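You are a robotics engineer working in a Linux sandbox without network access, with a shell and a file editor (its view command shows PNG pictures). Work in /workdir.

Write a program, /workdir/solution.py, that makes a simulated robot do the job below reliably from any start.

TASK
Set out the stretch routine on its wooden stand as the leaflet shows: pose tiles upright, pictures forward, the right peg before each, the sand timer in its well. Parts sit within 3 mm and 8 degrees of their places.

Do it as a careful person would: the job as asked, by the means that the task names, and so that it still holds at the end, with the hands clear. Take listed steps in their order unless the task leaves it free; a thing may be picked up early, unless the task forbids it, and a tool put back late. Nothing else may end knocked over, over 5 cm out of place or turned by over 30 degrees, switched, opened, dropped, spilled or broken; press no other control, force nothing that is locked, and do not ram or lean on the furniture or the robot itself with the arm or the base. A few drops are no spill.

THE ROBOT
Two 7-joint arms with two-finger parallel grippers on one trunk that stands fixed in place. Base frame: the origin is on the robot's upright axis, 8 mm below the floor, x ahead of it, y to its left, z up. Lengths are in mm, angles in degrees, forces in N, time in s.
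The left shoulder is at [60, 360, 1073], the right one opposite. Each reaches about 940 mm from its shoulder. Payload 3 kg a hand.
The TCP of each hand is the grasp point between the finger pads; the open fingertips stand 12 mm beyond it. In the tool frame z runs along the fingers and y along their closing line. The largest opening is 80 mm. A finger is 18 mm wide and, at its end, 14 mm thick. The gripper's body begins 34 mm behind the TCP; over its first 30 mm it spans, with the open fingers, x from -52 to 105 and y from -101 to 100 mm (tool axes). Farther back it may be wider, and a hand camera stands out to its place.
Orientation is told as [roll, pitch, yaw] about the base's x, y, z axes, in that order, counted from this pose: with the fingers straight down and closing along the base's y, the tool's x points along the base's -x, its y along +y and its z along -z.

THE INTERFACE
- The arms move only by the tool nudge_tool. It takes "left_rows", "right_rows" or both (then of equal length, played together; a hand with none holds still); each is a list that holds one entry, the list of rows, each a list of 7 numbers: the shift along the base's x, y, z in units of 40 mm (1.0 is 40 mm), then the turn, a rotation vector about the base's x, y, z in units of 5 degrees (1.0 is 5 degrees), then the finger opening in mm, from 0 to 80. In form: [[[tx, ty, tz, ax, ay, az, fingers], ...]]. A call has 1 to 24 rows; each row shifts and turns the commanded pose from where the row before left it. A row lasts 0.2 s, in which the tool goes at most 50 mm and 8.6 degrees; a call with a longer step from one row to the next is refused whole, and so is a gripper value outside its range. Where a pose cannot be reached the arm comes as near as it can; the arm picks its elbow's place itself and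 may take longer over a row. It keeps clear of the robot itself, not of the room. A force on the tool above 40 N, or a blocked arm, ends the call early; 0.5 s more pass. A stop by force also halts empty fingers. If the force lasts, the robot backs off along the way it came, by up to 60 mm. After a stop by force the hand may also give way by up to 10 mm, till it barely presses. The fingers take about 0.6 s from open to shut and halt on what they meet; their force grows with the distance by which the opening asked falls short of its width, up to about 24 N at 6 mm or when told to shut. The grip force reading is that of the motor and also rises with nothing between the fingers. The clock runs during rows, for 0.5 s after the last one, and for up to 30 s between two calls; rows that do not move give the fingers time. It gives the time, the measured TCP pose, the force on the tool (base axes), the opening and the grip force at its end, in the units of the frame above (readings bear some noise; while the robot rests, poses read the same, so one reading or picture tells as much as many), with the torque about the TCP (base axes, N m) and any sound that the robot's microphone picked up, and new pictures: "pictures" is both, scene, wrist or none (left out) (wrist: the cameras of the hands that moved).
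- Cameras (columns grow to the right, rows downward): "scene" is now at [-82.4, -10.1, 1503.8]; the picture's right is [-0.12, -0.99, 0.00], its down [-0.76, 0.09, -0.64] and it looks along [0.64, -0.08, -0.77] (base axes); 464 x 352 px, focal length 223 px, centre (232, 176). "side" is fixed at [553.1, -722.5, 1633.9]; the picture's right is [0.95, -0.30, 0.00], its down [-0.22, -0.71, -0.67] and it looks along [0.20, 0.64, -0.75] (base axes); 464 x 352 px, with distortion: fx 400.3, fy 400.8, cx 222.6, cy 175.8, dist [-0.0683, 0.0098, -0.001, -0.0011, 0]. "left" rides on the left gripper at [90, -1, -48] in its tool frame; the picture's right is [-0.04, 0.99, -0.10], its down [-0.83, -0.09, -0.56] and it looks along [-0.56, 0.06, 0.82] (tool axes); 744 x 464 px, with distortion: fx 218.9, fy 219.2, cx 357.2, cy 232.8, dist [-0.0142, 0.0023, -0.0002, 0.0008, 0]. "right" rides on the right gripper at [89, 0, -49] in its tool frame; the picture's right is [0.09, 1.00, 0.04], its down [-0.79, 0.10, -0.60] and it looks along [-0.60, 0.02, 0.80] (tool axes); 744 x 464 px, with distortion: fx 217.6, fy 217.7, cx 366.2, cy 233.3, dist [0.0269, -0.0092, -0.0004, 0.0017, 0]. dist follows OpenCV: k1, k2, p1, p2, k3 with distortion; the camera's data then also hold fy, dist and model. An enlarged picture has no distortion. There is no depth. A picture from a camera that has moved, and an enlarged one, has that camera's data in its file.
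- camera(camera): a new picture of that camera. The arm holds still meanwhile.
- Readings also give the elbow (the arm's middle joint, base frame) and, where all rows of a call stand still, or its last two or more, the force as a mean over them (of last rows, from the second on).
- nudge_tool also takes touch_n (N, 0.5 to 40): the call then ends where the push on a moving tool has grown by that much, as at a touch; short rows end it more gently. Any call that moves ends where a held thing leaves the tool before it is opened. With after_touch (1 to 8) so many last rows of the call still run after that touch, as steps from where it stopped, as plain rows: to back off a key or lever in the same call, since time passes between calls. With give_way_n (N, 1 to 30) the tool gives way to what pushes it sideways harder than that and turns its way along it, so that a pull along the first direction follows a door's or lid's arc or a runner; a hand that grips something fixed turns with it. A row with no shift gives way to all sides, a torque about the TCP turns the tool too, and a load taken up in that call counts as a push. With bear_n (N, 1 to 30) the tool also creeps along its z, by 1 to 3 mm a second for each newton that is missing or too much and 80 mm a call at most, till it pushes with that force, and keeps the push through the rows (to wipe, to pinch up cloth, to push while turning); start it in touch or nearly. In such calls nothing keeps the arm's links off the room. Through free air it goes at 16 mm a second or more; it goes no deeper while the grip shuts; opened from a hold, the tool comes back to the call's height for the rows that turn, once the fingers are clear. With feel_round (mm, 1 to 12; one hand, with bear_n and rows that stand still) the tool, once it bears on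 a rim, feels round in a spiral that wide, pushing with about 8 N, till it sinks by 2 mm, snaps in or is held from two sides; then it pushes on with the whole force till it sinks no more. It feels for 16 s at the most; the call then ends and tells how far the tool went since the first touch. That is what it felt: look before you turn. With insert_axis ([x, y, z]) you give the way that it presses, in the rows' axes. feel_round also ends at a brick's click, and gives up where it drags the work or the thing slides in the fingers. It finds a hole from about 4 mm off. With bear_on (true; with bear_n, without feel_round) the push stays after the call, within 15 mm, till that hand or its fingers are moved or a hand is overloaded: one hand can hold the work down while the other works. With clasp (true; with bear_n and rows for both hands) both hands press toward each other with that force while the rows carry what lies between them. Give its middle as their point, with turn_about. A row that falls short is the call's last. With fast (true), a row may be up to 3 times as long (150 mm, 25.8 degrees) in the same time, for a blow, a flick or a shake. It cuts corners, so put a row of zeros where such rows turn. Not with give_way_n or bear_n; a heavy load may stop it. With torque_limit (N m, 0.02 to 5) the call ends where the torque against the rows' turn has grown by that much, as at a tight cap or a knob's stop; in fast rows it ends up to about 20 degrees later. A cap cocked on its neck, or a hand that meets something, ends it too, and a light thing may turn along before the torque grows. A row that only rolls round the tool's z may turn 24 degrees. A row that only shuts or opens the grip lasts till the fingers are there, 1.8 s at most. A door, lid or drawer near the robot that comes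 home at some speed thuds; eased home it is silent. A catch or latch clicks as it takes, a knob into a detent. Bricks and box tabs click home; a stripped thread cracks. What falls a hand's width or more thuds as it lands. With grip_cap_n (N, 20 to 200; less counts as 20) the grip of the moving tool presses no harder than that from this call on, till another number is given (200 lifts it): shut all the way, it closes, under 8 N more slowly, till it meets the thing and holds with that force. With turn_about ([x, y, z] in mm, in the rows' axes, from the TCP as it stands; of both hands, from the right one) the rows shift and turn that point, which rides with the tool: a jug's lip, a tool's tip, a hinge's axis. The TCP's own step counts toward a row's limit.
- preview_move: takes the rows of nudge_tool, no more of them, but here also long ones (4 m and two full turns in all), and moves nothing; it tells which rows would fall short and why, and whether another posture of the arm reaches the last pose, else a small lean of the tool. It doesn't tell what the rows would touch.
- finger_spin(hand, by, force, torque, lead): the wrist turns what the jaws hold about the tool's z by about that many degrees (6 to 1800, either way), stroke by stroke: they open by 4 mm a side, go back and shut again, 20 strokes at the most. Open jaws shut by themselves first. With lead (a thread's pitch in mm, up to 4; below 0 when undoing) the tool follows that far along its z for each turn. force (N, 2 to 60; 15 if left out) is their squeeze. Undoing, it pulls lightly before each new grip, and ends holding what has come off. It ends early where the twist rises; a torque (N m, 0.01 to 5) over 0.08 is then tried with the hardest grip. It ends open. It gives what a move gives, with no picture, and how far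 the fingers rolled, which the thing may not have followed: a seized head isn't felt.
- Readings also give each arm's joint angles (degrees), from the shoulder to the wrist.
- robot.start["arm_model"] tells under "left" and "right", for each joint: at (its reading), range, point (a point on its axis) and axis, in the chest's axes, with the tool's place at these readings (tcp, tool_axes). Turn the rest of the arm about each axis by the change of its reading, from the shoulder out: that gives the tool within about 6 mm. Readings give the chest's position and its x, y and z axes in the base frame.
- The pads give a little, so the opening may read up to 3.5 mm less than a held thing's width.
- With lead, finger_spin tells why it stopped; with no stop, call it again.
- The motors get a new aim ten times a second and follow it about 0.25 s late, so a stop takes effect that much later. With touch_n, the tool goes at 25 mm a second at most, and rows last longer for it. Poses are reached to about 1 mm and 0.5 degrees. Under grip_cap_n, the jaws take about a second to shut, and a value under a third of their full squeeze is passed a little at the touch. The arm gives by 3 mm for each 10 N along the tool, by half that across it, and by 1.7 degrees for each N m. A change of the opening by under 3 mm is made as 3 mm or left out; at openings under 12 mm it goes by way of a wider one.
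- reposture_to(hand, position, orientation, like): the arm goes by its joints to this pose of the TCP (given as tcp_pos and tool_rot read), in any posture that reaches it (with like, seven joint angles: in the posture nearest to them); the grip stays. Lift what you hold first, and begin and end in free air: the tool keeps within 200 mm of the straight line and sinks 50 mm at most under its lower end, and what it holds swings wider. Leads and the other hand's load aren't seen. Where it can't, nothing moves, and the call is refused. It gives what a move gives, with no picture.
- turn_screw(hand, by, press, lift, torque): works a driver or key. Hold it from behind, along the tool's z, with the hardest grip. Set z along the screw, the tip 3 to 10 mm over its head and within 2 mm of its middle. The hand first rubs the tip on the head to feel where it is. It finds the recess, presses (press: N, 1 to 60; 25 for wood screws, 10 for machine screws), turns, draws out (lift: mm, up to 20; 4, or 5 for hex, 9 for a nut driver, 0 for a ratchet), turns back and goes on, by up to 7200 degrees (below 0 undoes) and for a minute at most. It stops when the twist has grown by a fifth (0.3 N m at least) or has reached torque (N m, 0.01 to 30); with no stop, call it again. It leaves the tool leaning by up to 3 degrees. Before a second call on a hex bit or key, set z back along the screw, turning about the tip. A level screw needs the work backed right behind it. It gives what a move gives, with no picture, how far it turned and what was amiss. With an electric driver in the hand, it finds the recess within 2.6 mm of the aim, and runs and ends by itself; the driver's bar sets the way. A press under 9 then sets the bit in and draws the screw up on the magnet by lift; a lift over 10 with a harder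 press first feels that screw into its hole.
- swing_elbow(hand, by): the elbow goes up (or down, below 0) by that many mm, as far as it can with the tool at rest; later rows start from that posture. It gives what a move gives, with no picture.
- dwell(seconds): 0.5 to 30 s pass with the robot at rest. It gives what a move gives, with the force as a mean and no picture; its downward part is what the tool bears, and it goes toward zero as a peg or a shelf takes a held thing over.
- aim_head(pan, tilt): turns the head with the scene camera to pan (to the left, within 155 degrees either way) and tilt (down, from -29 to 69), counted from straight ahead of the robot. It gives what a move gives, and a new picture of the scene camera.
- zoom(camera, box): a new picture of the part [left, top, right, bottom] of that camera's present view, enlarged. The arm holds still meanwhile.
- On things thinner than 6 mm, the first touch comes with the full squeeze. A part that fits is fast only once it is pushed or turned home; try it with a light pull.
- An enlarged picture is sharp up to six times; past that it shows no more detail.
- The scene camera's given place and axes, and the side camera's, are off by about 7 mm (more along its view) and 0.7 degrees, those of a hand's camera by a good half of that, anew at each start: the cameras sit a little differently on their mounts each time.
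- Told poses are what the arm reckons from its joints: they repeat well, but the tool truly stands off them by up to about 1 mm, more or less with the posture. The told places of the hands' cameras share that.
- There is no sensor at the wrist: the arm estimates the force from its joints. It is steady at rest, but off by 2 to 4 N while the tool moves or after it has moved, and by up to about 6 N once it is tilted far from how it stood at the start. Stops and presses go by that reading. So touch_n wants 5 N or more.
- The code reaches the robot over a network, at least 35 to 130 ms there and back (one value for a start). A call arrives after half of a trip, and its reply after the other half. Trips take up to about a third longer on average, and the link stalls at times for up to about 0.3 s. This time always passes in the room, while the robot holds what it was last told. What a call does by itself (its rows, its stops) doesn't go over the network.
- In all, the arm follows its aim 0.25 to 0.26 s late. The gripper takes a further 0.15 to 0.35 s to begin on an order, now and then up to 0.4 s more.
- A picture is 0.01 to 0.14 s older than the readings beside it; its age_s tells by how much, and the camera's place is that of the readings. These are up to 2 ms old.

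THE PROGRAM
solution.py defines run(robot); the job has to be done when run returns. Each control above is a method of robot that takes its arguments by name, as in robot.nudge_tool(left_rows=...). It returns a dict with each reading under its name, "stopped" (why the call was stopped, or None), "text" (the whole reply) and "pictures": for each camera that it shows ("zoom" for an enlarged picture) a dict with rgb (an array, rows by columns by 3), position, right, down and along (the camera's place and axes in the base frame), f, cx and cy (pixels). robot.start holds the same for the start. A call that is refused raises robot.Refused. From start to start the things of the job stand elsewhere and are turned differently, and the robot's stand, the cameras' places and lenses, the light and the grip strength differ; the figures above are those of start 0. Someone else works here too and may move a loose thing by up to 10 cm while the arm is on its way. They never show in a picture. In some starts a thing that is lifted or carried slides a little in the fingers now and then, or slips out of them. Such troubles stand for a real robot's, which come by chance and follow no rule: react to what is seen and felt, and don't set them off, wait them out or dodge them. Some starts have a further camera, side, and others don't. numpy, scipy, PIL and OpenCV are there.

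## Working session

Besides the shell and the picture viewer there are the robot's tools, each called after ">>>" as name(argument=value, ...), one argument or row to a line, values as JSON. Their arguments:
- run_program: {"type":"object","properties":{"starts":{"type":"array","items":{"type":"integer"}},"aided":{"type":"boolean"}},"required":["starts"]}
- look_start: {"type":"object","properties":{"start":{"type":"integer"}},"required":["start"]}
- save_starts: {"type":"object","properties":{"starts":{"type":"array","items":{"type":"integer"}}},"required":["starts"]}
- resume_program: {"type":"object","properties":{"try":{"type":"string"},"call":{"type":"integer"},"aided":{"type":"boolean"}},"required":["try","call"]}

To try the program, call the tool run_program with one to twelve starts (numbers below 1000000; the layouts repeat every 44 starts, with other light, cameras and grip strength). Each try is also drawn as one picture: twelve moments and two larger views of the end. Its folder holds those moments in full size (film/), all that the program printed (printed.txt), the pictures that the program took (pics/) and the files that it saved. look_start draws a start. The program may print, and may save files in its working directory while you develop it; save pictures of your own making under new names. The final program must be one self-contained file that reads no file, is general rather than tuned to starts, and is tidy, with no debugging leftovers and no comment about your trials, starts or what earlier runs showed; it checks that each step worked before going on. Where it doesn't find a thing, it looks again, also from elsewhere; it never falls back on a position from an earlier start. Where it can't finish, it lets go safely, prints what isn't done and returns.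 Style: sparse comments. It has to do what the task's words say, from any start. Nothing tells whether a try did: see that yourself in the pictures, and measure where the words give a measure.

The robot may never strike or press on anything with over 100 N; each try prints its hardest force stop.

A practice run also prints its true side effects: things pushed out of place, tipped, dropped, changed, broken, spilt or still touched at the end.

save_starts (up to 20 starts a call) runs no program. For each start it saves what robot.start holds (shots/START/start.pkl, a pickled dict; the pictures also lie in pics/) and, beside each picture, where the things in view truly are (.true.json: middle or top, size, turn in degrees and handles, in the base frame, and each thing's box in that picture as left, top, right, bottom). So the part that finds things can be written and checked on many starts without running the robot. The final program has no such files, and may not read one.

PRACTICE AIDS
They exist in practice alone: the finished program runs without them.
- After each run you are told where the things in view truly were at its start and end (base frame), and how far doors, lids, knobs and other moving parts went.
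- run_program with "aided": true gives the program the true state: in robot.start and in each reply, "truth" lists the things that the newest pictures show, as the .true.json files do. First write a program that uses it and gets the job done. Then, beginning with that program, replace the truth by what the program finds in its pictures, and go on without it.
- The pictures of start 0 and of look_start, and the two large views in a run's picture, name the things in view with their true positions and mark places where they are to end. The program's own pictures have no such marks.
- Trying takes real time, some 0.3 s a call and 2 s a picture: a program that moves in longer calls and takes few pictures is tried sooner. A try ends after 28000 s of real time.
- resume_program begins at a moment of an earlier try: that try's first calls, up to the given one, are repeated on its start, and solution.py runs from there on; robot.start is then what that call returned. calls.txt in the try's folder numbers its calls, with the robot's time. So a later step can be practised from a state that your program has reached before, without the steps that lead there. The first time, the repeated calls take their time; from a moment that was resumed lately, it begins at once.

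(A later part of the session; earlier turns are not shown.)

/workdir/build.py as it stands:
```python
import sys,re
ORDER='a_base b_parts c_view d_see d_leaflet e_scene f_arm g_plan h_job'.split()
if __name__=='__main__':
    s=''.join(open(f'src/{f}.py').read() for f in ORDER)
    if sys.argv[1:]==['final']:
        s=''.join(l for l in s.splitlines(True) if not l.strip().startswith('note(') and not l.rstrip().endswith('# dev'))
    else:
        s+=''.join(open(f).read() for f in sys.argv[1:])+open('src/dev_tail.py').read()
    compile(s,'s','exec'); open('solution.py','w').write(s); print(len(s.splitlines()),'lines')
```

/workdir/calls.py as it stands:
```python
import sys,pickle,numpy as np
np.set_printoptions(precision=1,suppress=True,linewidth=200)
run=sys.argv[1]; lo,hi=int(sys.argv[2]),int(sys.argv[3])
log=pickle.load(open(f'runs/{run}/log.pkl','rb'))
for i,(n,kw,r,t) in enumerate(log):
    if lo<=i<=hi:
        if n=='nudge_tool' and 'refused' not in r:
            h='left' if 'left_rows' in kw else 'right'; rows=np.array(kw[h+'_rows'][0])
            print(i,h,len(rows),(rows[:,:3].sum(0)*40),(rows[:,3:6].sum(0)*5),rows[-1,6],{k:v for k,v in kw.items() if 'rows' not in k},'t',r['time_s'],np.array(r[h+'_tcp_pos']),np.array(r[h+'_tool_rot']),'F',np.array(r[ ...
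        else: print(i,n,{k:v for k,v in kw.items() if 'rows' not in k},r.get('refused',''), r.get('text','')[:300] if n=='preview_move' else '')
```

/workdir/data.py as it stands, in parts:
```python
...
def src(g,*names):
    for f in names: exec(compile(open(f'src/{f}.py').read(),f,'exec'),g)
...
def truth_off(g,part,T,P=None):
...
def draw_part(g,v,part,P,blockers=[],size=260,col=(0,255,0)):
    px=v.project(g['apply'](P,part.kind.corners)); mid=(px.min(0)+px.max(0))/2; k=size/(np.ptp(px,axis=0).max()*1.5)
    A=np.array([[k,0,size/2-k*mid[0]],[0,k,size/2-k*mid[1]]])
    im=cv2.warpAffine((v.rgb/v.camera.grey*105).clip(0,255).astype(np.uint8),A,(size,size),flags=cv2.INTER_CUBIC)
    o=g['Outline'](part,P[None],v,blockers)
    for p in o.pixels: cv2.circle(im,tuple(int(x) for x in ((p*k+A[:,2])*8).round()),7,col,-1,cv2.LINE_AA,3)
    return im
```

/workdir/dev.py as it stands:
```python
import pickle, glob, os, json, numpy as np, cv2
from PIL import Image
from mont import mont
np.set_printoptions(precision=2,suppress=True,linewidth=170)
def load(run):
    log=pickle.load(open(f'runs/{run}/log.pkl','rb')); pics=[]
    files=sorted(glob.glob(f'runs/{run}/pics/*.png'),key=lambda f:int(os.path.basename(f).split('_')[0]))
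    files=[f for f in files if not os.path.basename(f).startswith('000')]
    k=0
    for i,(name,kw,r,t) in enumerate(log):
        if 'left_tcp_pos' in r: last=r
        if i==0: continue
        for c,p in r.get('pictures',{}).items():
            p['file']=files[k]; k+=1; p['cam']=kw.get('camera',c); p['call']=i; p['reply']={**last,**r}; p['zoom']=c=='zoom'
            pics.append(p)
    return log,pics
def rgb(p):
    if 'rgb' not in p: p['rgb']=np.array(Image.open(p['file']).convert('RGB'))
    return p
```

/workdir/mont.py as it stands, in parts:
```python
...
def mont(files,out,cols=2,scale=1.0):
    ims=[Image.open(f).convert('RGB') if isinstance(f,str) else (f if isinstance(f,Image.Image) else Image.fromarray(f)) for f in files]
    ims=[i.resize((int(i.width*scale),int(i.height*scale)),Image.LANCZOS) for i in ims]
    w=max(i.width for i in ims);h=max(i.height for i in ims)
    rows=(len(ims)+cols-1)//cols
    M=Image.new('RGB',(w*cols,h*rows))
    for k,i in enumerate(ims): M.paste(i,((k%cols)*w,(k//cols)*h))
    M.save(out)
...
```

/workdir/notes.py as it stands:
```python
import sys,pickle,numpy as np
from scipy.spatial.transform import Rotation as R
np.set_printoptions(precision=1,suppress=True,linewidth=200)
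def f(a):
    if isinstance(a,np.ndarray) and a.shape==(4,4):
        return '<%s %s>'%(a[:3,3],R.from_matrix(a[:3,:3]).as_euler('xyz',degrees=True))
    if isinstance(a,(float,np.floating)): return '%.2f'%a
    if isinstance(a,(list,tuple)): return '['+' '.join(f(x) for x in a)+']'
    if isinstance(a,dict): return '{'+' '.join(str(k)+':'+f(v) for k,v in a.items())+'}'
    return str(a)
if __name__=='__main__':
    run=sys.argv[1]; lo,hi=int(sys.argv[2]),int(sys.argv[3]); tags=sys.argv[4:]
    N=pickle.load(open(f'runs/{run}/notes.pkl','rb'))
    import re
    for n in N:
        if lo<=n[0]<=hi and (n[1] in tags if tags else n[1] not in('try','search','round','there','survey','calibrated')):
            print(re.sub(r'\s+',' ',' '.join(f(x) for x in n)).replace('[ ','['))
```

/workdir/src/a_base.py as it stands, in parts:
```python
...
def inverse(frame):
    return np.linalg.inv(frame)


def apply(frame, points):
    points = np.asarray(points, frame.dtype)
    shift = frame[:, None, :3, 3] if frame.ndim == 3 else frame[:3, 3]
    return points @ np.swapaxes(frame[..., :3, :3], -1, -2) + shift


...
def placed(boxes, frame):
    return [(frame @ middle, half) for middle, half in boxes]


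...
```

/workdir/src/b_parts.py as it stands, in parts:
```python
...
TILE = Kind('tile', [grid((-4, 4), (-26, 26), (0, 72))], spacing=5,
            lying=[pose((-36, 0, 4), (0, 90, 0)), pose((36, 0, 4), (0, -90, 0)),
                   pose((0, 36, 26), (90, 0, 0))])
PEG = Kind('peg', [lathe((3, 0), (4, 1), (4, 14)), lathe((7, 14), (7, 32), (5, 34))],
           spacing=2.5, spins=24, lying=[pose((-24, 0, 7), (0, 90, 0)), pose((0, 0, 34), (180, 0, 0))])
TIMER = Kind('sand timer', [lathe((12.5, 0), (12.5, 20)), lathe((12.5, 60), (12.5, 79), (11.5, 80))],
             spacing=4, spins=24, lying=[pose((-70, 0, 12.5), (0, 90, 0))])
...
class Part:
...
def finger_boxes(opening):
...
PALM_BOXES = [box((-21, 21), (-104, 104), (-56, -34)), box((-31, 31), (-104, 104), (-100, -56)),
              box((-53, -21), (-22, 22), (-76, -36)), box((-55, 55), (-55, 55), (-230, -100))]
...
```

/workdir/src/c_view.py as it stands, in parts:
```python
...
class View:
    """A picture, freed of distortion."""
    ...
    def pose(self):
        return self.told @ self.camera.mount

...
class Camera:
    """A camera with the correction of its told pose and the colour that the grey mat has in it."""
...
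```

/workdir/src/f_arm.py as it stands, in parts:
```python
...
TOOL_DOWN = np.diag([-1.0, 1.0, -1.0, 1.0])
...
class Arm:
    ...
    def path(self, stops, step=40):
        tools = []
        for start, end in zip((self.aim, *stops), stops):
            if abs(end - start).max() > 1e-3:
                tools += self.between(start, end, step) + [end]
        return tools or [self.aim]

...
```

View /workdir/runs/009_start9/film.png

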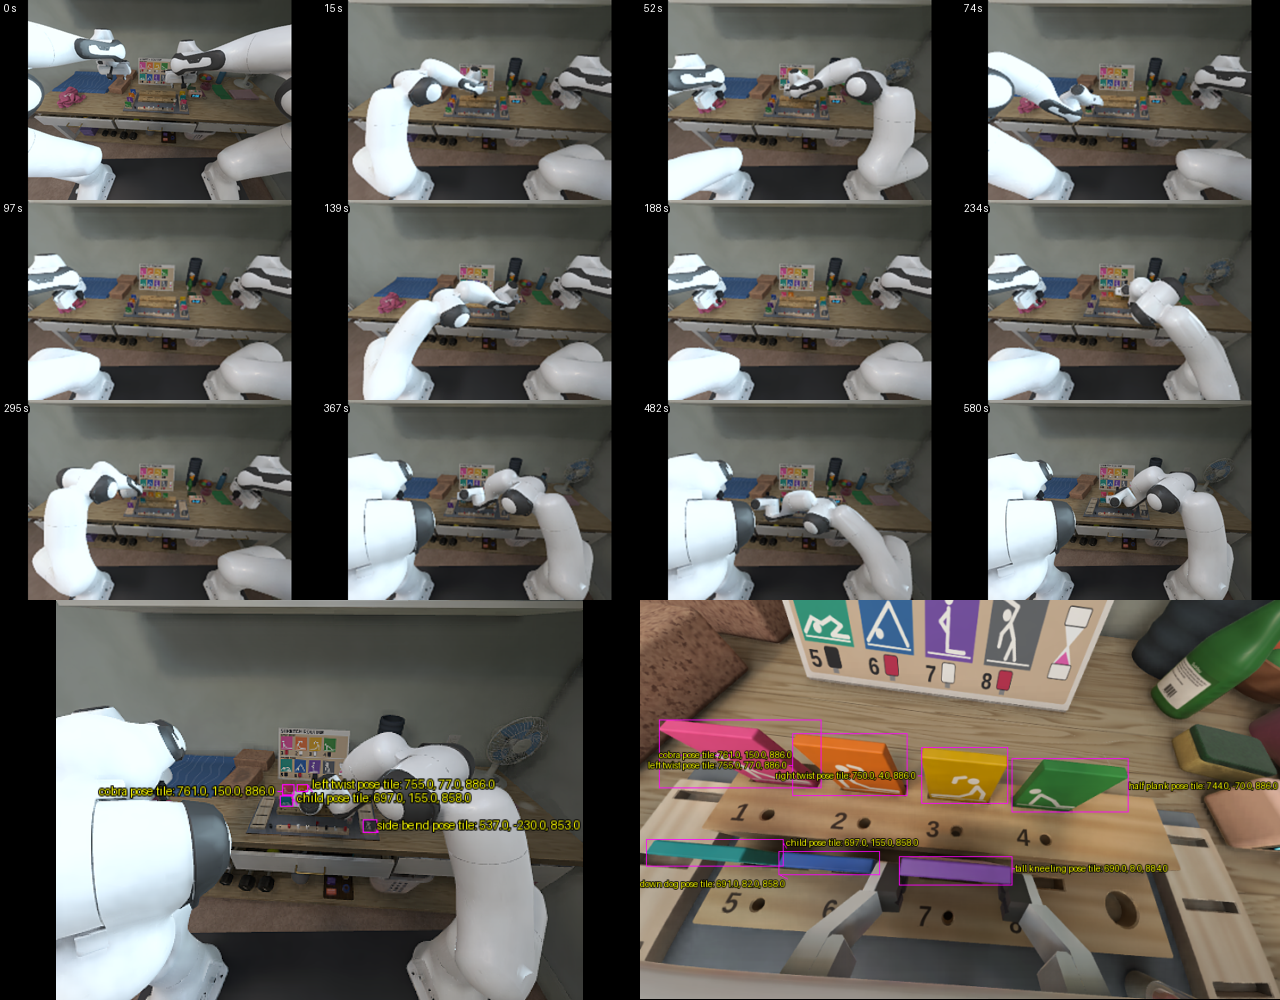

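```bash
cd /workdir && python - <<'E'
import pickle
log=pickle.load(open('runs/009_start9/log.pkl','rb'))
print(log[288][2]['text'])
E
sed -n 283,290p runs/009_start9/calls.txt | cut -c1-150
cat > solution.py <<'E'
import numpy as np
np.set_printoptions(precision=1,suppress=True,linewidth=200)
def run(robot):
    print(list(robot.start))
    def mv(*steps,**kw):
        r=robot.nudge_tool(right_rows=[[[*(np.array(s[:3])/40).tolist(),0,0,0,42] for s in steps]],**kw)
        print(np.sum(steps,0),kw,np.array(r['right_tcp_pos'])-(674.3,8.8,907.9),r['right_tool_rot'],r['right_force'],r['right_torque'],(r['stopped'] or '')[:20])
        return r
    mv((0,0,-3),(0,0,-3))
    for i in range(12):
        r=mv((0,0,-1),(0,0,0),(0,0,0))
        if r['right_force'][2]>22: break
E
python notes.py 009_start4 0 400 move put trouble unreachable gripped
```

```text
time_s: 494.7
left_tcp_pos: [400.4, 499.9, 1099.8]
left_tool_rot: [0.1, 0.1, -90.0]
left_force: [-0.6, -0.5, 2.5]
left_torque: [0.0, -0.02, 0.03]
left_width: 63.0
left_finger_force: 0.2
left_joint angles: [118.0, 41.0, -145.9, 145.7, 22.8, 71.4, -132.6]
left_elbow: [28.1, 201.0, 1355.9]
right_tcp_pos: [674.3, 8.5, 899.8]
right_tool_rot: [0.2, 50.5, 175.6]
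right_force: [-1.3, -0.9, 2.9]
right_torque: [0.01, -0.02, -0.11]
right_width: 51.2
right_finger_force: 22.2
right_joint angles: [41.0, 33.9, -10.2, 103.9, -88.9, 23.6, -61.3]
right_elbow: [253.0, -211.1, 1289.9]
right joints allow a turn about the tool's z of: [180.0, -140.0]
chest position: [0.1, -0.0, 1073.0]
chest axes: [[1.0, 0.0, 0.0], [0.0, 1.0, 0.0], [0.0, 0.0, 1.0]]
head pan, tilt: [-0.1, 40.0]
stopped in row 6 (right hand): the force on the tool changed by as much as was asked; the commanded pose now lies on the row's line, as far along as the tool got
283 488.1 s nudge_tool
284 488.2 s camera
285 491.2 s nudge_tool
286 491.3 s camera
287 492.9 s nudge_tool
288 494.7 s nudge_tool
289 494.8 s camera
290 496.4 s nudge_tool
52 move pink tile 3.53 right 52 <[810.1 -139.5 869.1] [180. -20. 6.3]> wood stand <[800.6 35.2 811.2] [0. 0. -174.]>
59 gripped pink tile 0 51.90 [0.1 -3.9 0.1]
67 put pink tile 0 [2.5 1.3] [0. -2.9 0. ]
69 move pink tile 2.32 left 52 <[800. 34.7 874.5] [180. -10. 6.]> wood stand <[777.3 255.5 811.5] [0. 0. 6.]>
74 trouble the left arm did not get there: out of reach
93 move orange tile 1.85 left 52 <[822. 368.3 869.2] [180. -10. -174.1]> wood stand <[848.9 189. 839.2] [0. 0. 6.]>
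95 trouble the left arm did not get there: out of reach
115 move orange tile 2.23 left 52 <[822.1 368.3 869.2] [-180. 10. 6.1]> wood stand <[848.8 189.1 839.1] [0. 0. 6.]>
117 trouble the left arm did not get there: out of reach
136 move orange tile 2.32 left 52 <[820.9 368.3 869.2] [-180. -10. 5.9]> wood stand <[777.5 255.9 811.2] [0. 0. 6.]>
143 gripped orange tile 0 51.90 [-0.4 -0.7 1.7]
153 put orange tile 0 [0.9 0.6] [1. 0.4 -0.3]
155 move orange tile 1.02 left 52 <[777. 255.6 874. ] [180. -30. 5.9]> wood stand <[849.7 188.7 839.4] [0. 0. 5.9]>
163 gripped orange tile 0 52.30 [-0.1 0.6 1. ]
171 put orange tile 0 [1. 0.2] [-3.3 0.8 2.9]
173 move yellow tile 3.31 left 52 <[637.9 349.2 869.1] [180. -20. -173.2]> wood stand <[786. 182.2 811.4] [0. 0. 5.9]>
180 gripped yellow tile 0 51.90 [-0.2 0. -0.1]
190 put yellow tile 0 [0.6 0.6] [-0.1 0. 0.4]
192 move yellow tile 2.01 left 52 <[773.7 181. 873.7] [180. -48. 6.]> wood stand <[857.1 115.3 839.7] [0. 0. 6.]>
198 gripped yellow tile 0 51.10 [0.3 -0.7 1.4]
208 put yellow tile 13.71 [13.6 0.5] [-0.1 -1.2 2.6]
218 put yellow tile 14.80 [14.5 0.3] [-0.2 -1.5 2. ]
226 put yellow tile 14.37 [14.4 0.3] [1. -1.1 2.7]
235 put yellow tile 14.12 [14. 0.4] [-0.3 -0.6 2.9]
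243 put yellow tile 13.62 [14.9 5.4] [-0.7 -0.2 1. ]
251 put yellow tile 13.21 [14.4 5. ] [-0.8 -0.3 2.1]
259 put yellow tile 14.16 [14. 0.6] [0. -1.2 1.1]
267 put yellow tile 14.18 [14.1 0.2] [0.3 -0.9 3. ]
268 trouble the yellow tile does not go into its place
```

>>> resume_program(
  try="009_start9",
  call=287,
  aided=true,
)

```text
start 9: the program ran to its end; ended at 508 s after 13 calls; force stops 0; side effects: rt tall kneeling is still touched; picture: runs/010_start9/film.png
truly, at the start (base frame, mm): cobra pose tile middle [598.0, -235.0, 853.0], turned -94.0 degrees; left twist pose tile middle [698.0, 263.0, 853.0], turned -94.0 degrees; right twist pose tile middle [722.0, -244.0, 853.0], turned -94.0 degrees; half plank pose tile middle [574.0, 272.0, 853.0], turned -94.0 degrees; child pose tile middle [660.0, -240.0, 853.0], turned -94.0 degrees; down dog pose tile middle [760.0, 258.0, 853.0], turned -94.0 degrees; tall kneeling pose tile middle [636.0, 268.0, 853.0], turned -94.0 degrees; side bend pose tile middle [537.0, -230.0, 853.0], turned -94.0 degrees; breath peg middle [551.0, 126.0, 835.0], turned -94.0 degrees; breath peg middle [545.0, 43.0, 835.0], turned -94.0 degrees; breath peg middle [536.0, -83.0, 835.0], turned -94.0 degrees; breath peg middle [556.0, 210.0, 831.0], turned 163.0 degrees; breath peg middle [539.0, -41.0, 835.0], turned -94.0 degrees; breath peg middle [532.0, -125.0, 835.0], turned -94.0 degrees; breath peg middle [548.0, 85.0, 835.0], turned -94.0 degrees; breath peg middle [579.0, 0.0, 821.0], turned 84.0 degrees
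truly, at the end (base frame, mm): cobra pose tile middle [761.0, 150.0, 886.0], turned -94.0 degrees; left twist pose tile middle [755.0, 77.0, 886.0], turned -94.0 degrees; right twist pose tile middle [750.0, 4.0, 886.0], turned -94.0 degrees; half plank pose tile middle [744.0, -70.0, 886.0], turned -94.0 degrees; child pose tile middle [698.0, 155.0, 858.0], turned -94.0 degrees; down dog pose tile middle [691.0, 83.0, 858.0], turned -94.0 degrees; tall kneeling pose tile middle [688.0, 9.0, 874.0], turned -94.0 degrees; side bend pose tile middle [537.0, -230.0, 853.0], turned -94.0 degrees; breath peg middle [551.0, 127.0, 835.0], turned -94.0 degrees; breath peg middle [545.0, 43.0, 835.0], turned -94.0 degrees; breath peg middle [536.0, -83.0, 835.0], turned -94.0 degrees; breath peg middle [556.0, 210.0, 831.0], turned 163.0 degrees; breath peg middle [539.0, -41.0, 835.0], turned -94.0 degrees; breath peg middle [533.0, -125.0, 835.0], turned -94.0 degrees; breath peg middle [548.0, 85.0, 835.0], turned -94.0 degrees; breath peg middle [579.0, 0.0, 821.0], turned 84.0 degrees
['stopped', 'text', 'time_s', 'left_tcp_pos', 'left_tool_rot', 'left_force', 'left_torque', 'left_width', 'left_finger_force', 'left_joint angles', 'left_elbow', 'right_tcp_pos', 'right_tool_rot', 'right_force', 'right_torque', 'right_width', 'right_finger_force', 'right_joint angles', 'right_elbow', "right joints allow a turn about the tool's z of", 'chest position', 'chest axes', 'head pan, tilt', 'truth', 'pictures', 'arm_model']
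[ 0  0 -6] {} [-0.2 -0.1 -5.7] [0.2, 50.2, 175.7] [-0.7, -0.1, 2.1] [-0.04, -0.03, -0.14] 
[ 0  0 -1] {} [-0.1  0.  -7.2] [0.2, 50.2, 175.7] [-1.1, -0.4, 2.2] [0.02, -0.03, -0.11] 
[ 0  0 -1] {} [-0.1 -0.1 -7.9] [0.2, 50.2, 175.7] [-1.3, -0.5, 2.0] [0.04, -0.05, -0.13] 
[ 0  0 -1] {} [-0.2 -0.1 -8. ] [0.3, 50.3, 175.8] [-1.1, -0.5, 4.7] [0.01, -0.11, -0.12] 
[ 0  0 -1] {} [-0.3  0.  -8. ] [0.3, 50.4, 175.7] [-1.5, -1.0, 6.6] [0.06, -0.13, -0.13] 
[ 0  0 -1] {} [-0.4  0.  -8. ] [0.3, 50.5, 175.7] [-1.8, -1.4, 8.4] [0.03, -0.13, -0.14] 
[ 0  0 -1] {} [-0.4  0.1 -8.1] [0.3, 50.6, 175.7] [-2.1, -1.5, 10.2] [-0.05, -0.15, -0.17] 
[ 0  0 -1] {} [-0.5  0.1 -8.1] [0.3, 50.6, 175.7] [-2.5, -1.5, 12.5] [-0.08, -0.16, -0.14] 
[ 0  0 -1] {} [-0.5  0.2 -8.1] [0.3, 50.7, 175.6] [-3.0, -1.9, 14.1] [-0.07, -0.17, -0.12] 
[ 0  0 -1] {} [-0.5  0.3 -8.2] [0.3, 50.8, 175.6] [-3.2, -2.3, 16.0] [-0.13, -0.17, -0.12] 
[ 0  0 -1] {} [-0.5  0.4 -8.2] [0.2, 50.8, 175.5] [-3.4, -2.6, 17.7] [-0.09, -0.21, -0.16] 
[ 0  0 -1] {} [-0.5  0.3 -8.2] [0.1, 50.9, 175.4] [-3.8, -2.9, 19.3] [-0.04, -0.22, -0.16] 
[ 0  0 -1] {} [-0.4  0.4 -8.3] [0.0, 51.0, 175.4] [-4.0, -3.3, 21.1] [0.0, -0.25, -0.15]
```

```bash
cd /workdir && cat > rv.py <<'E'
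from data import *
import build
def note(*a): pass
src(globals(),*build.ORDER)
class Run:
    def __init__(s,run):
        s.log,s.pics=load(run); s.N=pickle.load(open(f'runs/{run}/notes.pkl','rb'))
        c=[n for n in s.N if n[1]=='calibrated'][0]; s.stand=c[2]; s.C={}
        for k,(m,g) in c[3].items():
            s.C[k]=Camera(None,k); s.C[k].mount=m; s.C[k].grey=g
    def view(s,call):
        p=[p for p in s.pics if p['call']==call][0]; v=View(rgb(p),s.C[p['cam']]); n=p['cam']; v.pic=p
        if n!='scene':
            r=p['reply']; T=pose(r[n+'_tcp_pos'],Rotation.from_euler('xyz',r[n+'_tool_rot'],degrees=True).as_rotvec(degrees=True))@TOOL_DOWN
            v.hand=placed(finger_boxes(r[n+'_width'])+PALM_BOXES[:2],T); v.tool=T
        return v
    def notes(s,tag,lo=0,hi=9999): return [n for n in s.N if n[1]==tag and lo<=n[0]<=hi]
def part_of(name):
    c,k=name.split(' ',1); return Part({'tile':TILE,'peg':PEG,'sand timer':TIMER}[k],c)
E
cat > tmp/t1.py <<'E'
import sys; sys.path.insert(0,'.')
from rv import *
R=Run('009_start9'); ims=[]
for n in R.notes('hold'):
    v=R.view(n[0]); p=part_of(n[2]); T=v.pic['reply'].get('truth')
    off,t=truth_off(globals(),p,T,n[3]) if T else (None,None)
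    print(n[0],n[2],off,np.array(v.pic['reply'][v.pic['cam']+'_tool_rot']), t and t.get('size'))
    if n[0] in (61,79,112,114,136,163,171,200,204,268,284,286): ims.append(draw_part(globals(),v,p,n[3],size=380))
print(t)
mont(ims,'tmp/a.png',4)
E
cat mont.py; python tmp/t1.py
```

```text
import sys
from PIL import Image
def mont(files,out,cols=2,scale=1.0):
    ims=[Image.open(f).convert('RGB') if isinstance(f,str) else (f if isinstance(f,Image.Image) else Image.fromarray(f)) for f in files]
    ims=[i.resize((int(i.width*scale),int(i.height*scale)),Image.LANCZOS) for i in ims]
    w=max(i.width for i in ims);h=max(i.height for i in ims)
    rows=(len(ims)+cols-1)//cols
    M=Image.new('RGB',(w*cols,h*rows))
    for k,i in enumerate(ims): M.paste(i,((k%cols)*w,(k//cols)*h))
    M.save(out)
if __name__=='__main__':
    mont(sys.argv[4:],sys.argv[1],int(sys.argv[2]),float(sys.argv[3]))
61 pink tile [-1.31 -0.46 -1.89] [  0.   19.9 175.8] [52.0, 8.0, 72.0]
63 pink tile [-1.28 -0.44 -1.56] [ -0.3  19.9 176. ] [52.0, 8.0, 72.0]
67 pink tile [-0.59 -0.34 -1.73] [  0.2  19.4 175.7] [52.0, 8.0, 72.0]
78 orange tile [ 0.03 -0.99 -0.23] [  0.1  -0.1 -94.2] [52.0, 8.0, 72.0]
80 orange tile [-0.54 -0.79 -1.16] [  0.1  -0.6 -94.2] [52.0, 8.0, 72.0]
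83 orange tile [-0.21 -1.23 -0.87] [ -0.3  -1.1 -94.2] [52.0, 8.0, 72.0]
96 yellow tile [ 0.53  0.3  -0.67] [-0.1  0.2 85.8] [52.0, 8.0, 72.0]
98 yellow tile [0.23 0.41 0.23] [ 0.3 -0.2 85.8] [52.0, 8.0, 72.0]
101 yellow tile [ 0.62  0.45 -0.05] [-0.2 -0.3 86.1] [52.0, 8.0, 72.0]
112 green tile [-1.81  0.27 -0.77] [  0.5  48.2 175.9] [52.0, 8.0, 72.0]
114 green tile [-2.26 -0.12 -1.4 ] [  0.1  50.2 175.9] [52.0, 8.0, 72.0]
117 green tile [-1.84 -0.32 -2.08] [ -0.1  51.  175.8] [52.0, 8.0, 72.0]
120 green tile [-1.8  -0.7  -2.27] [ -0.1  51.1 175.8] [52.0, 8.0, 72.0]
122 green tile [-1.4   0.1  -1.98] [ -0.1  51.1 175.8] [52.0, 8.0, 72.0]
125 green tile [-0.41 -0.35 -2.14] [  0.   50.2 175.8] [52.0, 8.0, 72.0]
137 teal tile [-2.88  0.11  0.59] [  0.1  19.9 176. ] [52.0, 8.0, 72.0]
139 teal tile [-0.6 -0.7 -2.6] [  0.   26.2 175.9] [52.0, 8.0, 72.0]
141 teal tile [-3.49 -0.3   0.11] [ -0.3  19.5 175.8] [52.0, 8.0, 72.0]
143 teal tile [-0.79 -0.06 -2.64] [  0.   27.9 176. ] [52.0, 8.0, 72.0]
146 teal tile [-0.34 -0.54 -1.71] [  0.1  19.9 176. ] [52.0, 8.0, 72.0]
162 blue tile [-0.59 -0.28 -1.26] [ -0.2  30.1 175.4] [52.0, 8.0, 72.0]
165 blue tile [-2.74  0.34 -1.24] [ -0.2  30.9 175.8] [52.0, 8.0, 72.0]
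167 blue tile [-2.56 -0.43 -1.77] [ -0.9  33.9 175.8] [52.0, 8.0, 72.0]
171 blue tile [-22.34   1.18   0.16] [ -0.4  33.5 176.1] [52.0, 8.0, 72.0]
175 blue tile [-3.42 -0.43 -5.69] [ -0.3  65.3 176.2] [52.0, 8.0, 72.0]
178 blue tile [-1.72 -0.28 -3.05] [ -1.1  63.  175.7] [52.0, 8.0, 72.0]
180 blue tile [-1.23 -0.01 -2.92] [ -1.5  59.1 175. ] [52.0, 8.0, 72.0]
183 blue tile [-0.36 -0.04 -2.25] [ -1.4  58.3 175. ] [52.0, 8.0, 72.0]
199 blue tile [-1.69  0.12 -1.97] [  0.1  48.1 175.7] [52.0, 8.0, 72.0]
201 blue tile [-1.58  0.47 -0.46] [  0.2  51.2 175.9] [52.0, 8.0, 72.0]
204 blue tile [-5.53  0.39 -0.92] [ -0.2  51.6 175.4] [52.0, 8.0, 72.0]
208 blue tile [-4.99 -0.29 -1.45] [ -0.1  56.7 175.6] [52.0, 8.0, 72.0]
210 blue tile [-4.38  0.58 -1.71] [ -0.1  56.2 175.6] [52.0, 8.0, 72.0]
213 blue tile [-1.62 -0.57 -1.39] [ -0.1  55.7 175.6] [52.0, 8.0, 72.0]
216 blue tile [-1.83 -0.08 -0.88] [  0.6  50.7 176.5] [52.0, 8.0, 72.0]
218 blue tile [-2.06  0.14 -1.64] [  0.7  50.7 176.5] [52.0, 8.0, 72.0]
221 blue tile [-1.25 -0.62 -0.88] [ -0.2  51.1 175.8] [52.0, 8.0, 72.0]
224 blue tile [-2.08  0.15  0.35] [ -0.2  51.2 175.9] [52.0, 8.0, 72.0]
226 blue tile [-2.31 -0.42 -1.48] [ -0.2  51.2 175.8] [52.0, 8.0, 72.0]
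229 blue tile [-1.53  0.09 -1.7 ] [  0.2  51.6 176.2] [52.0, 8.0, 72.0]
234 blue tile [-1.91 -0.42 -0.42] [ -0.3  50.6 176. ] [52.0, 8.0, 72.0]
236 blue tile [-1.63  0.07 -0.98] [  0.2  50.6 176. ] [52.0, 8.0, 72.0]
239 blue tile [-4.39  0.52 -2.06] [  0.   51.1 175.8] [52.0, 8.0, 72.0]
243 blue tile [-3.59 -0.55 -1.99] [  0.4  56.2 175.8] [52.0, 8.0, 72.0]
245 blue tile [-4.08  0.33 -1.99] [ -0.1  55.8 175.8] [52.0, 8.0, 72.0]
248 blue tile [-2.99  0.49 -1.12] [ -0.2  55.9 175.6] [52.0, 8.0, 72.0]
251 blue tile [-1.06 -0.63  0.19] [  0.2  55.6 175.6] [52.0, 8.0, 72.0]
253 blue tile [-0.91 -0.65 -1.56] [  0.   50.6 175.5] [52.0, 8.0, 72.0]
256 blue tile [-0.19 -0.25 -0.94] [  0.5  51.2 175.9] [52.0, 8.0, 72.0]
268 blue tile [ 0.12 -0.59 -1.46] [  0.1  60.3 175.8] [52.0, 8.0, 72.0]
270 blue tile [ 0.2  -0.33 -0.99] [ -0.9  60.3 174.9] [52.0, 8.0, 72.0]
273 blue tile [ 0.51 -0.86 -0.98] [ -0.1  60.1 175.9] [52.0, 8.0, 72.0]
284 purple tile [-1.03 -0.15 -0.76] [  0.3  47.7 175.6] [52.0, 8.0, 72.0]
286 purple tile [-1.37 -0.47 -1.83] [  0.7  49.9 176.1] [52.0, 8.0, 72.0]
289 purple tile [-2.4  -0.28 -2.22] [  0.2  50.5 175.6] [52.0, 8.0, 72.0]
292 purple tile [-2.21 -0.13 -2.17] [  0.2  50.5 175.6] [52.0, 8.0, 72.0]
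294 purple tile [-1.93  0.02 -1.82] [  0.1  51.  175.6] [52.0, 8.0, 72.0]
297 purple tile [-1.95 -0.49 -1.05] [  0.1  51.4 175.1] [52.0, 8.0, 72.0]
300 purple tile [-2.42  0.19 -1.81] [  0.2  50.9 175.6] [52.0, 8.0, 72.0]
302 purple tile [-2.25 -0.33 -1.99] [  0.2  50.9 175.7] [52.0, 8.0, 72.0]
305 purple tile [-2.14 -0.56 -2.4 ] [  0.4  51.5 175.7] [52.0, 8.0, 72.0]
308 purple tile [-0.76 -0.44 -1.34] [  0.4  51.5 175.8] [52.0, 8.0, 72.0]
310 purple tile [-0.71 -0.31 -1.74] [  0.6  50.2 175.9] [52.0, 8.0, 72.0]
313 purple tile [-1.07 -0.37 -2.06] [  0.6  50.2 175.9] [52.0, 8.0, 72.0]
316 purple tile [-1.48 -0.32 -1.26] [ -0.5  50.7 175.2] [52.0, 8.0, 72.0]
318 purple tile [-2.56 -0.52 -1.81] [  0.   51.  175.5] [52.0, 8.0, 72.0]
321 purple tile [-2.53  0.16 -1.44] [  0.2  51.6 175.5] [52.0, 8.0, 72.0]
324 purple tile [-1.62 -0.52 -0.78] [ -0.1  51.3 175.4] [52.0, 8.0, 72.0]
326 purple tile [-1.59 -0.18 -1.11] [  0.1  50.  176.1] [52.0, 8.0, 72.0]
330 purple tile [-0.98 -0.7  -1.44] [  0.3  51.6 175.6] [52.0, 8.0, 72.0]
335 purple tile [-1.19 -0.31  0.07] [  0.5  51.  176.1] [52.0, 8.0, 72.0]
337 purple tile [-4.09 -0.12 -2.13] [  0.5  51.  176.1] [52.0, 8.0, 72.0]
339 purple tile [-4.01  0.   -3.39] [  0.6  56.1 175.8] [52.0, 8.0, 72.0]
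342 purple tile [-3.   -0.63 -2.23] [  0.3  56.1 175.8] [52.0, 8.0, 72.0]
345 purple tile [-4.81 -0.09 -1.63] [  0.1  55.4 175.4] [52.0, 8.0, 72.0]
347 purple tile [-3.75  0.1  -2.  ] [  0.5  56.7 176.1] [52.0, 8.0, 72.0]
350 purple tile [-4.5  -0.18 -2.19] [  0.3  56.3 175.8] [52.0, 8.0, 72.0]
{'name': 'tall kneeling pose tile', 'centre': [690.0, 8.0, 874.0], 'size': [52.0, 8.0, 72.0], 'yaw': -94.0, 'tilt': 7, 'foot_top_z': [838.0, 910.0]}
```

View /workdir/tmp/a.png

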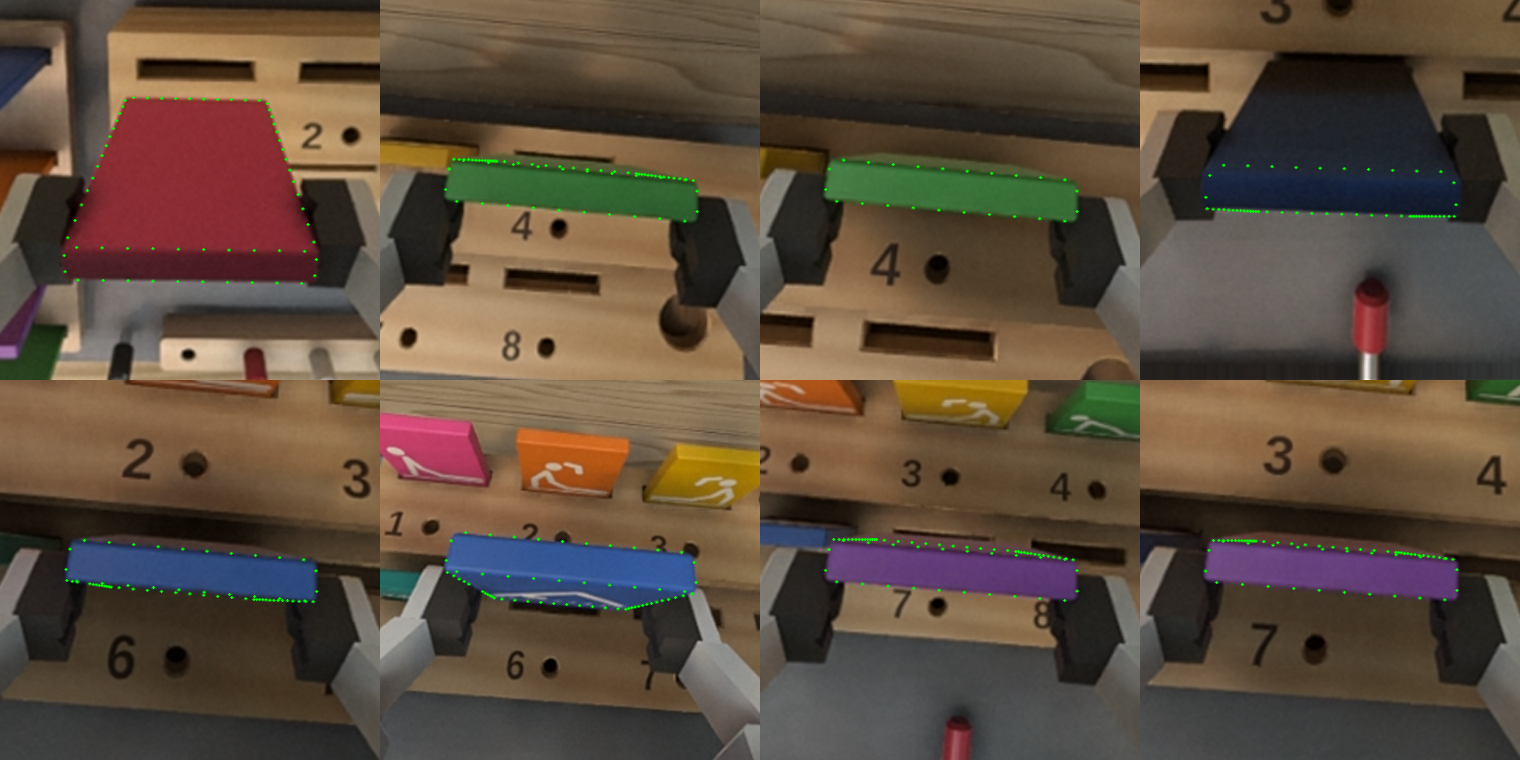

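```bash
cd /workdir && cat > tmp/t2.py <<'E'
import sys; sys.path.insert(0,'.')
from rv import *
for run in sys.argv[1:]:
  R=Run(run); print(run)
  for n in R.N:
    if n[1]=='gripped': print('\n',n[0],n[2],end=': '); first=None
    if n[1]=='hold':
        v=R.view(n[0]); p=part_of(n[2]); T=v.pic['reply'].get('truth')
        off,t=truth_off(globals(),p,T,n[3])
        if first is None: first=inverse(v.tool)@n[4]
        if t is None: print('?',end=' '); continue
        print(n[0],(t['centre']-apply(v.tool@first,p.kind.corners.mean(0) if p.kind is TILE else (0,0,17))).round(1),end=' ')
E
python tmp/t2.py 009_start9 009_start4 | sed 's/  */ /g'; python calls.py 009_start4 66 75 j; python calls.py 009_start4 93 96 j;  python calls.py 009_start4 115 118 j
```

```text
009_start9

 57 pink tile: 61 [ 0.2 0.7 -0.6] 63 [ 0.7 0.6 -0.7] 67 [ 0.4 0.6 -0.1] 
 75 orange tile: 78 [-0. -0.5 -0.6] 80 [ 0.4 -1.1 -0.1] 83 [ 0.1 -0.9 -0.3] 
 93 yellow tile: 96 [-0. 0.1 0.4] 98 [ 0.2 0.3 -0.7] 101 [-0.3 0.3 -0.5] 
 109 green tile: 112 [ 0.1 -0.2 -0.6] 114 [ 0.2 0.3 -0.2] 117 [0.1 0.6 0.5] 120 [-0.6 0.9 -0. ] 122 [-0.1 -0. 0.1] 125 [-1. 0.5 0.4] 
 133 teal tile: 137 [ 0.5 0.1 -0.8] 139 [0.2 0.6 0.4] 141 [0.2 0.7 0.3] 143 [ 0. 0.2 -0. ] 146 [-0.4 0.5 -0.2] 
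 159 blue tile: 162 [-0.2 0.6 -0.1] 165 [ 0.4 0.1 -0.1] 167 [0.4 0.5 0.4] 171 [-0.1 0.2 0.4] 175 [-12. 1.3 -5.2] 178 [-11.4 1. -5.3] 180 [-12.5 0.9 -4.2] 183 [-12.8 0.9 -4.3] 
 196 blue tile: 199 [-0. 0.1 0.9] 201 [-0.1 -0.3 0.1] 204 [0.4 0. 0.6] 208 [0.6 0.7 0.3] 210 [-0.3 -0.3 0.4] 213 [0.1 0.7 0.9] 216 [0.3 0.1 0.3] 218 [ 0.4 -0.1 1. ] 221 [-0.5 0.8 1.1] 224 [ 0.3 -0. 0.5] 226 [-0. 0.5 0.8] 229 [-0.1 0. 1.1] 234 [0.2 0.5 0.8] 236 [0.1 0.1 0.7] 239 [-0.6 -0.2 2. ] 243 [-1. 1. 1.4] 245 [-0.6 0.1 1.5] 248 [-1.2 -0.1 1.3] 251 [-0.3 0.8 1.1] 253 [-0.8 0.8 1.7] 256 [-0.7 0.1 1.2] 
 265 blue tile: 268 [0.1 0.6 0.1] 270 [-0. 0.2 -0.5] 273 [-0.1 0.9 -0.8] 
 281 purple tile: 284 [ 0.1 0.2 -0.3] 286 [ 0. 0.6 -0.3] 289 [0.7 0.5 0.1] 292 [0.6 0.2 0.2] 294 [ 0.4 0.1 -0.1] 297 [0.3 0.6 0. ] 300 [ 1. -0.2 0.4] 302 [ 0.2 0.4 -0.4] 305 [0.1 0.6 0.4] 308 [ 0.1 0.4 -0.2] 310 [-0.5 0.3 -0.2] 313 [-0. 0.4 0.5] 316 [0.1 0.5 0.1] 318 [ 0.6 0.7 -0.4] 321 [ 0.6 -0. 0.6] 324 [0.4 0.4 0.2] 326 [0.4 0.1 0.3] 330 [-0.1 0.7 0.8] 335 [-0.1 0.3 0.2] 337 [-0.5 0.3 0.8] 339 [-0.2 0.2 0.5] 342 [-0.8 0.9 0.9] 345 [-0.4 0.5 0.1] 347 [-0.7 0.1 0.5] 350 [0. 0.4 0.9] 009_start4

 59 pink tile: 62 [-0. -0.6 -9.8] 64 [ 0.2 -0.7 -10. ] 67 [ -0.6 -0.5 -10.2] 
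 143 orange tile: 148 [-0.5 -0.6 0.4] 150 [-0.5 -0.9 0.5] 153 [-0.6 -0.1 0.8] 
 163 orange tile: 166 [-0.7 -0.9 0.8] 168 [ 0. -0.6 0.2] 171 [-0.5 0.2 0.2] 
 180 yellow tile: 185 [ 0.1 -0.6 0.6] 187 [ 0. -0.1 1. ] 190 [ 0.1 -0.7 0.9] 
 198 yellow tile: 201 [-0.2 -0.3 0.4] 203 [-0.2 0.1 0.3] 205 [-0. -0.4 0.2] 208 [ 0.2 -0.3 0.8] 211 [0.3 0.1 0.8] 213 [ 0.6 -0.5 0.2] 215 [-0.4 -0.2 0.5] 218 [-0.2 0.3 0.8] 221 [ 0.2 -0. -0.2] 223 [ 0.3 -0.3 0.5] 226 [ 0.3 -0.3 0.5] 230 [ 0.1 -0.1 0.6] 232 [-0.1 -0. 0.3] 235 [ 0.1 -1. 0.8] 238 [ 0.1 -0.5 0.4] 240 [-0.1 -0.4 0.8] 243 [ 0.4 -0.2 0.9] 246 [0.1 0.2 0.9] 248 [ 0.4 -0.3 0.7] 251 [ 0.2 -0.6 1.3] 254 [ 0.7 -0.1 0.5] 256 [ 0.5 -0.3 0.3] 259 [ 0.3 -0.2 0.9] 262 [ 0.1 -0.1 0.4] 264 [ 0. -0.6 0.7] 267 [0.1 0.2 0.9] 66 right 8 [ -0.1   0.1 -21.9] [-0.  -0.1  0.1] 42.0 {'touch_n': 12} t 133.6 [799.4  34.1 887.3] [  -0.4   21.8 -174.1] F [ 0.  -2.9  0. ] w 51.1  [  29   58    0   63  -12   40 -149]
67 camera {'camera': 'right'}  
68 right 2 [0. 0. 0.] [-0.  0. -0.] 63.0 {} t 135.3 [799.4  34.1 887.5] [  -0.4   21.8 -174.1] F [ 0.  -2.9  0.2] w 63.2  [  29   58    0   63  -12   40 -149]
69 right 6 [ 0.  0. 30.] [ 0.  0. -0.] 63.0 {} t 137.1 [799.9  34.2 917.2] [  -0.4   21.8 -174.1] F [ 0.8 -3.2  0.2] w 63.2  [  30   55   -2   63  -10   42 -150]
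70 right 24 [-390.2 -521.6  182.7] [ 15.3  23.3 -91.4] 63.0 {} t 143.5 [ 410.2 -486.5 1100.4] [-0.6  0.1 92.4] F [ 1.4 -2.1  0.9] w 63.2  [   2  -35  -19  146  -12   67 -102]
71 right 2 [ -9.5 -12.7   0. ] [-0.1  0.5 -2.3] 63.0 {} t 145.2 [ 400.  -500.2 1100.4] [-0.1  0.1 90.1] F [ 2.4 -2.9  0.4] w 63.2  [   0  -36  -20  146  -12   68 -102]
72 preview_move {}  every row is in reach
73 left 24 [ 399.8 -465.3 -189.5] [  8.4  -9.2 -83.6] 63.0 {} t 149.8 [ 796.4   40.  1099.4] [   0.    10.2 -173.6] F [ 0.5  0.5 -1.1] w 63.2  [  26   62   -8   20    2   90 -150]
74 left 1 [0. 0. 0.] [-0. -0.  0.] 63.0 {} t 150.5 [ 796.5   39.7 1099.5] [   0.    10.1 -173.6] F [ 0.   0.8 -1.2] w 63.2  [  27   61   -8   21    2   89 -150]
75 left 14 [  53.2  218.7 -146.2] [  2.1 -19.8  -0.4] 63.0 {} t 154.1 [849.8 258.6 953.4] [   0.    29.8 -174. ] F [-0.6 -0.7  0.2] w 63.2  [  18   40  -12   88   -1   23 -163]
93 zoom {'camera': 'scene', 'box': [209, 143, 293, 207]}  
94 preview_move {}  every row is in reach
95 left 24 [ 422.  -131.8 -194.7] [ 7.2 10.9 95.3] 63.0 {} t 191.3 [ 789.6  378.3 1099.6] [-1.3  9.1 -1.5] F [-0.6 -0.3 -1.2] w 63.2  [  8  56 -31  29  26 107  -8]
96 left 24 [  52.4 -104.7    0. ] [  24.   -32.  -147.1] 63.0 {} t 196.8 [ 840.8  272.6 1099.6] [   9.9   23.3 -150.2] F [-1.5  0.3  0.5] w 63.2  [  19   31  -16   80    3   45 -146]
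115 zoom {'camera': 'scene', 'box': [209, 143, 293, 207]}  
116 preview_move {}  every row is in reach
117 left 22 [ 422.  -131.5 -194.6] [ -8.2   9.2 -83.5] 63.0 {} t 235.9 [ 789.3  379.  1099.2] [  -0.9   -9.2 -167.5] F [ 0.3 -0.2 -1.3] w 63.2  [   7   58  -34   25   29  109 -174]
118 left 14 [  60.4 -120.6 -145.9] [  5.4 -38.9  -6.2] 63.0 {} t 239.3 [849.9 258.2 954. ] [   0.1   29.9 -173.8] F [1.2 0.3 1.4] w 63.2  [  36   46  -34   87   30   26 -181]
```

```bash
cd /workdir && python - <<'E'
import pickle,numpy as np
np.set_printoptions(precision=0,suppress=True,linewidth=200)
for run in ('009_start9',):
  log=pickle.load(open(f'runs/{run}/log.pkl','rb'))
  print(log[0][2]['arm_model']['left']['range'],log[0][2]['arm_model']['right']['range'])
  for h in ('left','right'):
    last=None
    for i,(n,kw,r,t) in enumerate(log):
        if h+'_joint angles' in r:
            j=np.array(r[h+'_joint angles'])
            if last is None or abs(j-last).max()>25: print(h[0],i,j,np.array(r[h+'_tcp_pos']),np.array(r[h+'_tool_rot']),np.array(r[h+'_elbow'])); last=j
E
```

```text
[[-164.0, 164.0], [-99.0, 99.0], [-164.0, 164.0], [6.0, 174.0], [-164.0, 164.0], [-33.0, 179.0], [-209.0, 119.0]] [[-164.0, 164.0], [-99.0, 99.0], [-164.0, 164.0], [6.0, 174.0], [-164.0, 164.0], [-33.0, 179.0], [-209.0, 119.0]]
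l 0 [  4. -12.   5. 121.   1.  71.   8.] [ 546.  283. 1145.] [ 0.  0. -0.] [  73.  352. 1399.]
l 1 [  7. -37. -25. 146. -16.  69. -98.] [ 399.  500. 1100.] [  0.  -0. -90.] [ -68.  411. 1369.]
l 8 [ 25.  32.   4.  95. -13.  40.  34.] [705.  20. 948.] [  0. -15.  -4.] [ 274.  253. 1295.]
l 11 [  9.  20.  14. 118. -34.  22. -43.] [659.  94. 949.] [ 25.   0. -94.] [ 238.  310. 1342.]
l 13 [  -2.   29.   37.  106.  -31.   45. -134.] [635.  25. 950.] [ -0.  10. 176.] [ 273.  319. 1317.]
l 16 [  19.   28.    9.  107. -100.   20.  -68.] [684.  22. 944.] [  0.  50. 176.] [ 265.  277. 1313.]
l 18 [  -3.  -34.   -8.  149.   -4.   59. -111.] [ 436.  439. 1100.] [   6.    1. -102.] [ -52.  366. 1380.]
l 32 [  17.   30.   -1.  104.  -19.   18. -152.] [768. 146. 964.] [ -0.  30. 176.] [ 278.  293. 1307.]
l 34 [  35.   13.  -10.  128.  -37.   14. -124.] [612.  78. 964.] [  0.  30. 176.] [ 191.  285. 1363.]
l 38 [ 10. -38. -28. 146. -18.  70. -96.] [ 400.  500. 1100.] [  0.   0. -90.] [ -70.  422. 1366.]
l 51 [  50.   43.    0.   63.  -16.   61. -128.] [ 599. -235. 1047.] [ -0.  20. 175.] [ 235.  147. 1249.]
l 59 [  18.   29.   -1.   99.   -8.   32. -161.] [760. 152. 967.] [  0.  20. 176.] [ 277.  293. 1308.]
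l 71 [ 22.  28. -14. 105.   9.  48. -92.] [698. 263. 916.] [  0.  -0. -95.] [ 269.  299. 1316.]
l 77 [ 29.  42. -10.  67.   7.  71. -75.] [ 755.   76. 1000.] [  0.  -0. -94.] [ 306.  242. 1252.]
l 86 [ 11. -38. -29. 146. -18.  70. -96.] [ 400.  500. 1100.] [ -0.  -0. -90.] [ -70.  425. 1366.]
l 152 [  25.   31.  -15.  112.   22.    9. -192.] [760. 258. 917.] [  0.  30. 175.] [ 279.  283. 1303.]
l 161 [  64.   34.  -36.  109.    9.   17. -155.] [683.   8. 947.] [ -0.  30. 175.] [ 205.  173. 1299.]
l 173 [  85.   63.  -57.  115.   20.  -22. -137.] [686.   7. 920.] [ -2.  65. 176.] [ 156.   65. 1177.]
l 186 [ 130.   44. -144.  148.   32.   63. -140.] [ 448.  415. 1101.] [  10.    2. -106.] [ -10.  198. 1348.]
r 0 [ 19. -11.   6. 126.   1.  65.  25.] [ 502. -147. 1106.] [ 0.  0. -0.] [  75. -345. 1399.]
r 2 [ 16. -41. -33. 146. -22.  71. -93.] [ 400. -500. 1100.] [-0.  0. 90.] [ -75. -446. 1358.]
r 20 [35. 37. -4. 87. -9. 44. 42.] [705.  22. 949.] [  0. -15.  -4.] [ 271. -218. 1277.]
r 22 [ 25.  22.   4. 114. -34.  27. -29.] [650. -45. 949.] [-25.   0.  86.] [ 234. -274. 1336.]
r 24 [  11.   32.   28.   98.  -28.   48. -124.] [634.  27. 949.] [  0.  10. 176.] [ 276. -278. 1304.]
r 26 [ 31.  31.   2. 102. -85.  28. -71.] [685.  22. 944.] [ -0.  50. 176.] [ 259. -237. 1301.]
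r 28 [   4.  -36.  -18.  148.  -11.   63. -103.] [ 422. -460. 1100.] [-4.  0. 96.] [ -61. -394. 1375.]
r 39 [  29.   28.  -11.  106.  -20.   20. -139.] [ 748. -136.  964.] [ -0.  30. 175.] [ 260. -269. 1315.]
r 42 [  48.   15.  -18.  124.  -38.   21. -111.] [603. -43. 964.] [  0.  30. 176.] [ 184. -261. 1358.]
r 44 [ 44.  -8. -23. 151. -62.  18. -99.] [ 494. -165.  964.] [  0.  30. 176.] [ 104. -363. 1397.]
r 46 [ 22. -44. -38. 145. -26.  73. -89.] [ 400. -500. 1101.] [ 0. -0. 90.] [ -78. -472. 1347.]
r 88 [ 37.  35. -32.  98.  22.  53. -89.] [ 721. -243.  916.] [-0.  0. 86.] [ 278. -250. 1290.]
r 95 [ 42.  55. -25.  56.  21.  73. -66.] [749.   4. 943.] [-0.  0. 86.] [ 310. -186. 1191.]
r 105 [ 83.  57. -38.  77. -22.  35. -94.] [563. 273. 916.] [  0.  48. 176.] [ 146.  -68. 1192.]
r 111 [  64.   34.  -47.  110.  -33.    5. -112.] [731. -69. 999.] [  0.  48. 176.] [ 210. -186. 1305.]
r 129 [  20.   17.   -9.  128.  -10.   16. -155.] [ 659. -240.  916.] [  0.  20. 176.] [ 226. -313. 1350.]
r 135 [  45.   54.   -6.   64.  -13.   50. -127.] [694. 155. 915.] [  0.  20. 176.] [ 281. -152. 1195.]
r 149 [ 19. -36. -24. 146. -15.  65. -96.] [ 437. -417. 1100.] [ -2.   0. 101.] [ -46. -432. 1374.]
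r 190 [ 42.  30. -12. 106. -78.  22. -72.] [674.   8. 936.] [ -0.  48. 176.] [ 240. -220. 1307.]
r 232 [ 57.  46.   1.  74. -62.  52. -80.] [562. 273. 973.] [  0.  51. 176.] [ 211. -120. 1236.]
r 242 [ 47.  33. -16. 104. -96.  25. -52.] [675.   8. 912.] [  0.  56. 176.] [ 241. -200. 1293.]
r 250 [ 59.  51.  -1.  74. -71.  51. -70.] [563. 272. 914.] [  0.  56. 176.] [ 213. -105. 1209.]
r 283 [ 37.  26.  -5. 106. -75.  26. -78.] [674.   9. 971.] [  0.  48. 176.] [ 235. -239. 1321.]
r 307 [ 52.  53.   3.  63. -63.  52. -86.] [624. 269. 974.] [  0.  52. 176.] [ 240. -118. 1199.]
r 315 [ 39.  26.  -7. 107. -81.  25. -72.] [674.   8. 972.] [ -0.  51. 175.] [ 232. -236. 1321.]
r 323 [ 55.  46.   5.  74. -66.  53. -79.] [564. 272. 974.] [ -0.  51. 175.] [ 217. -124. 1236.]
r 344 [ 42.  27. -10. 106. -90.  27. -63.] [675.   9. 970.] [  0.  55. 175.] [ 229. -228. 1319.]
```

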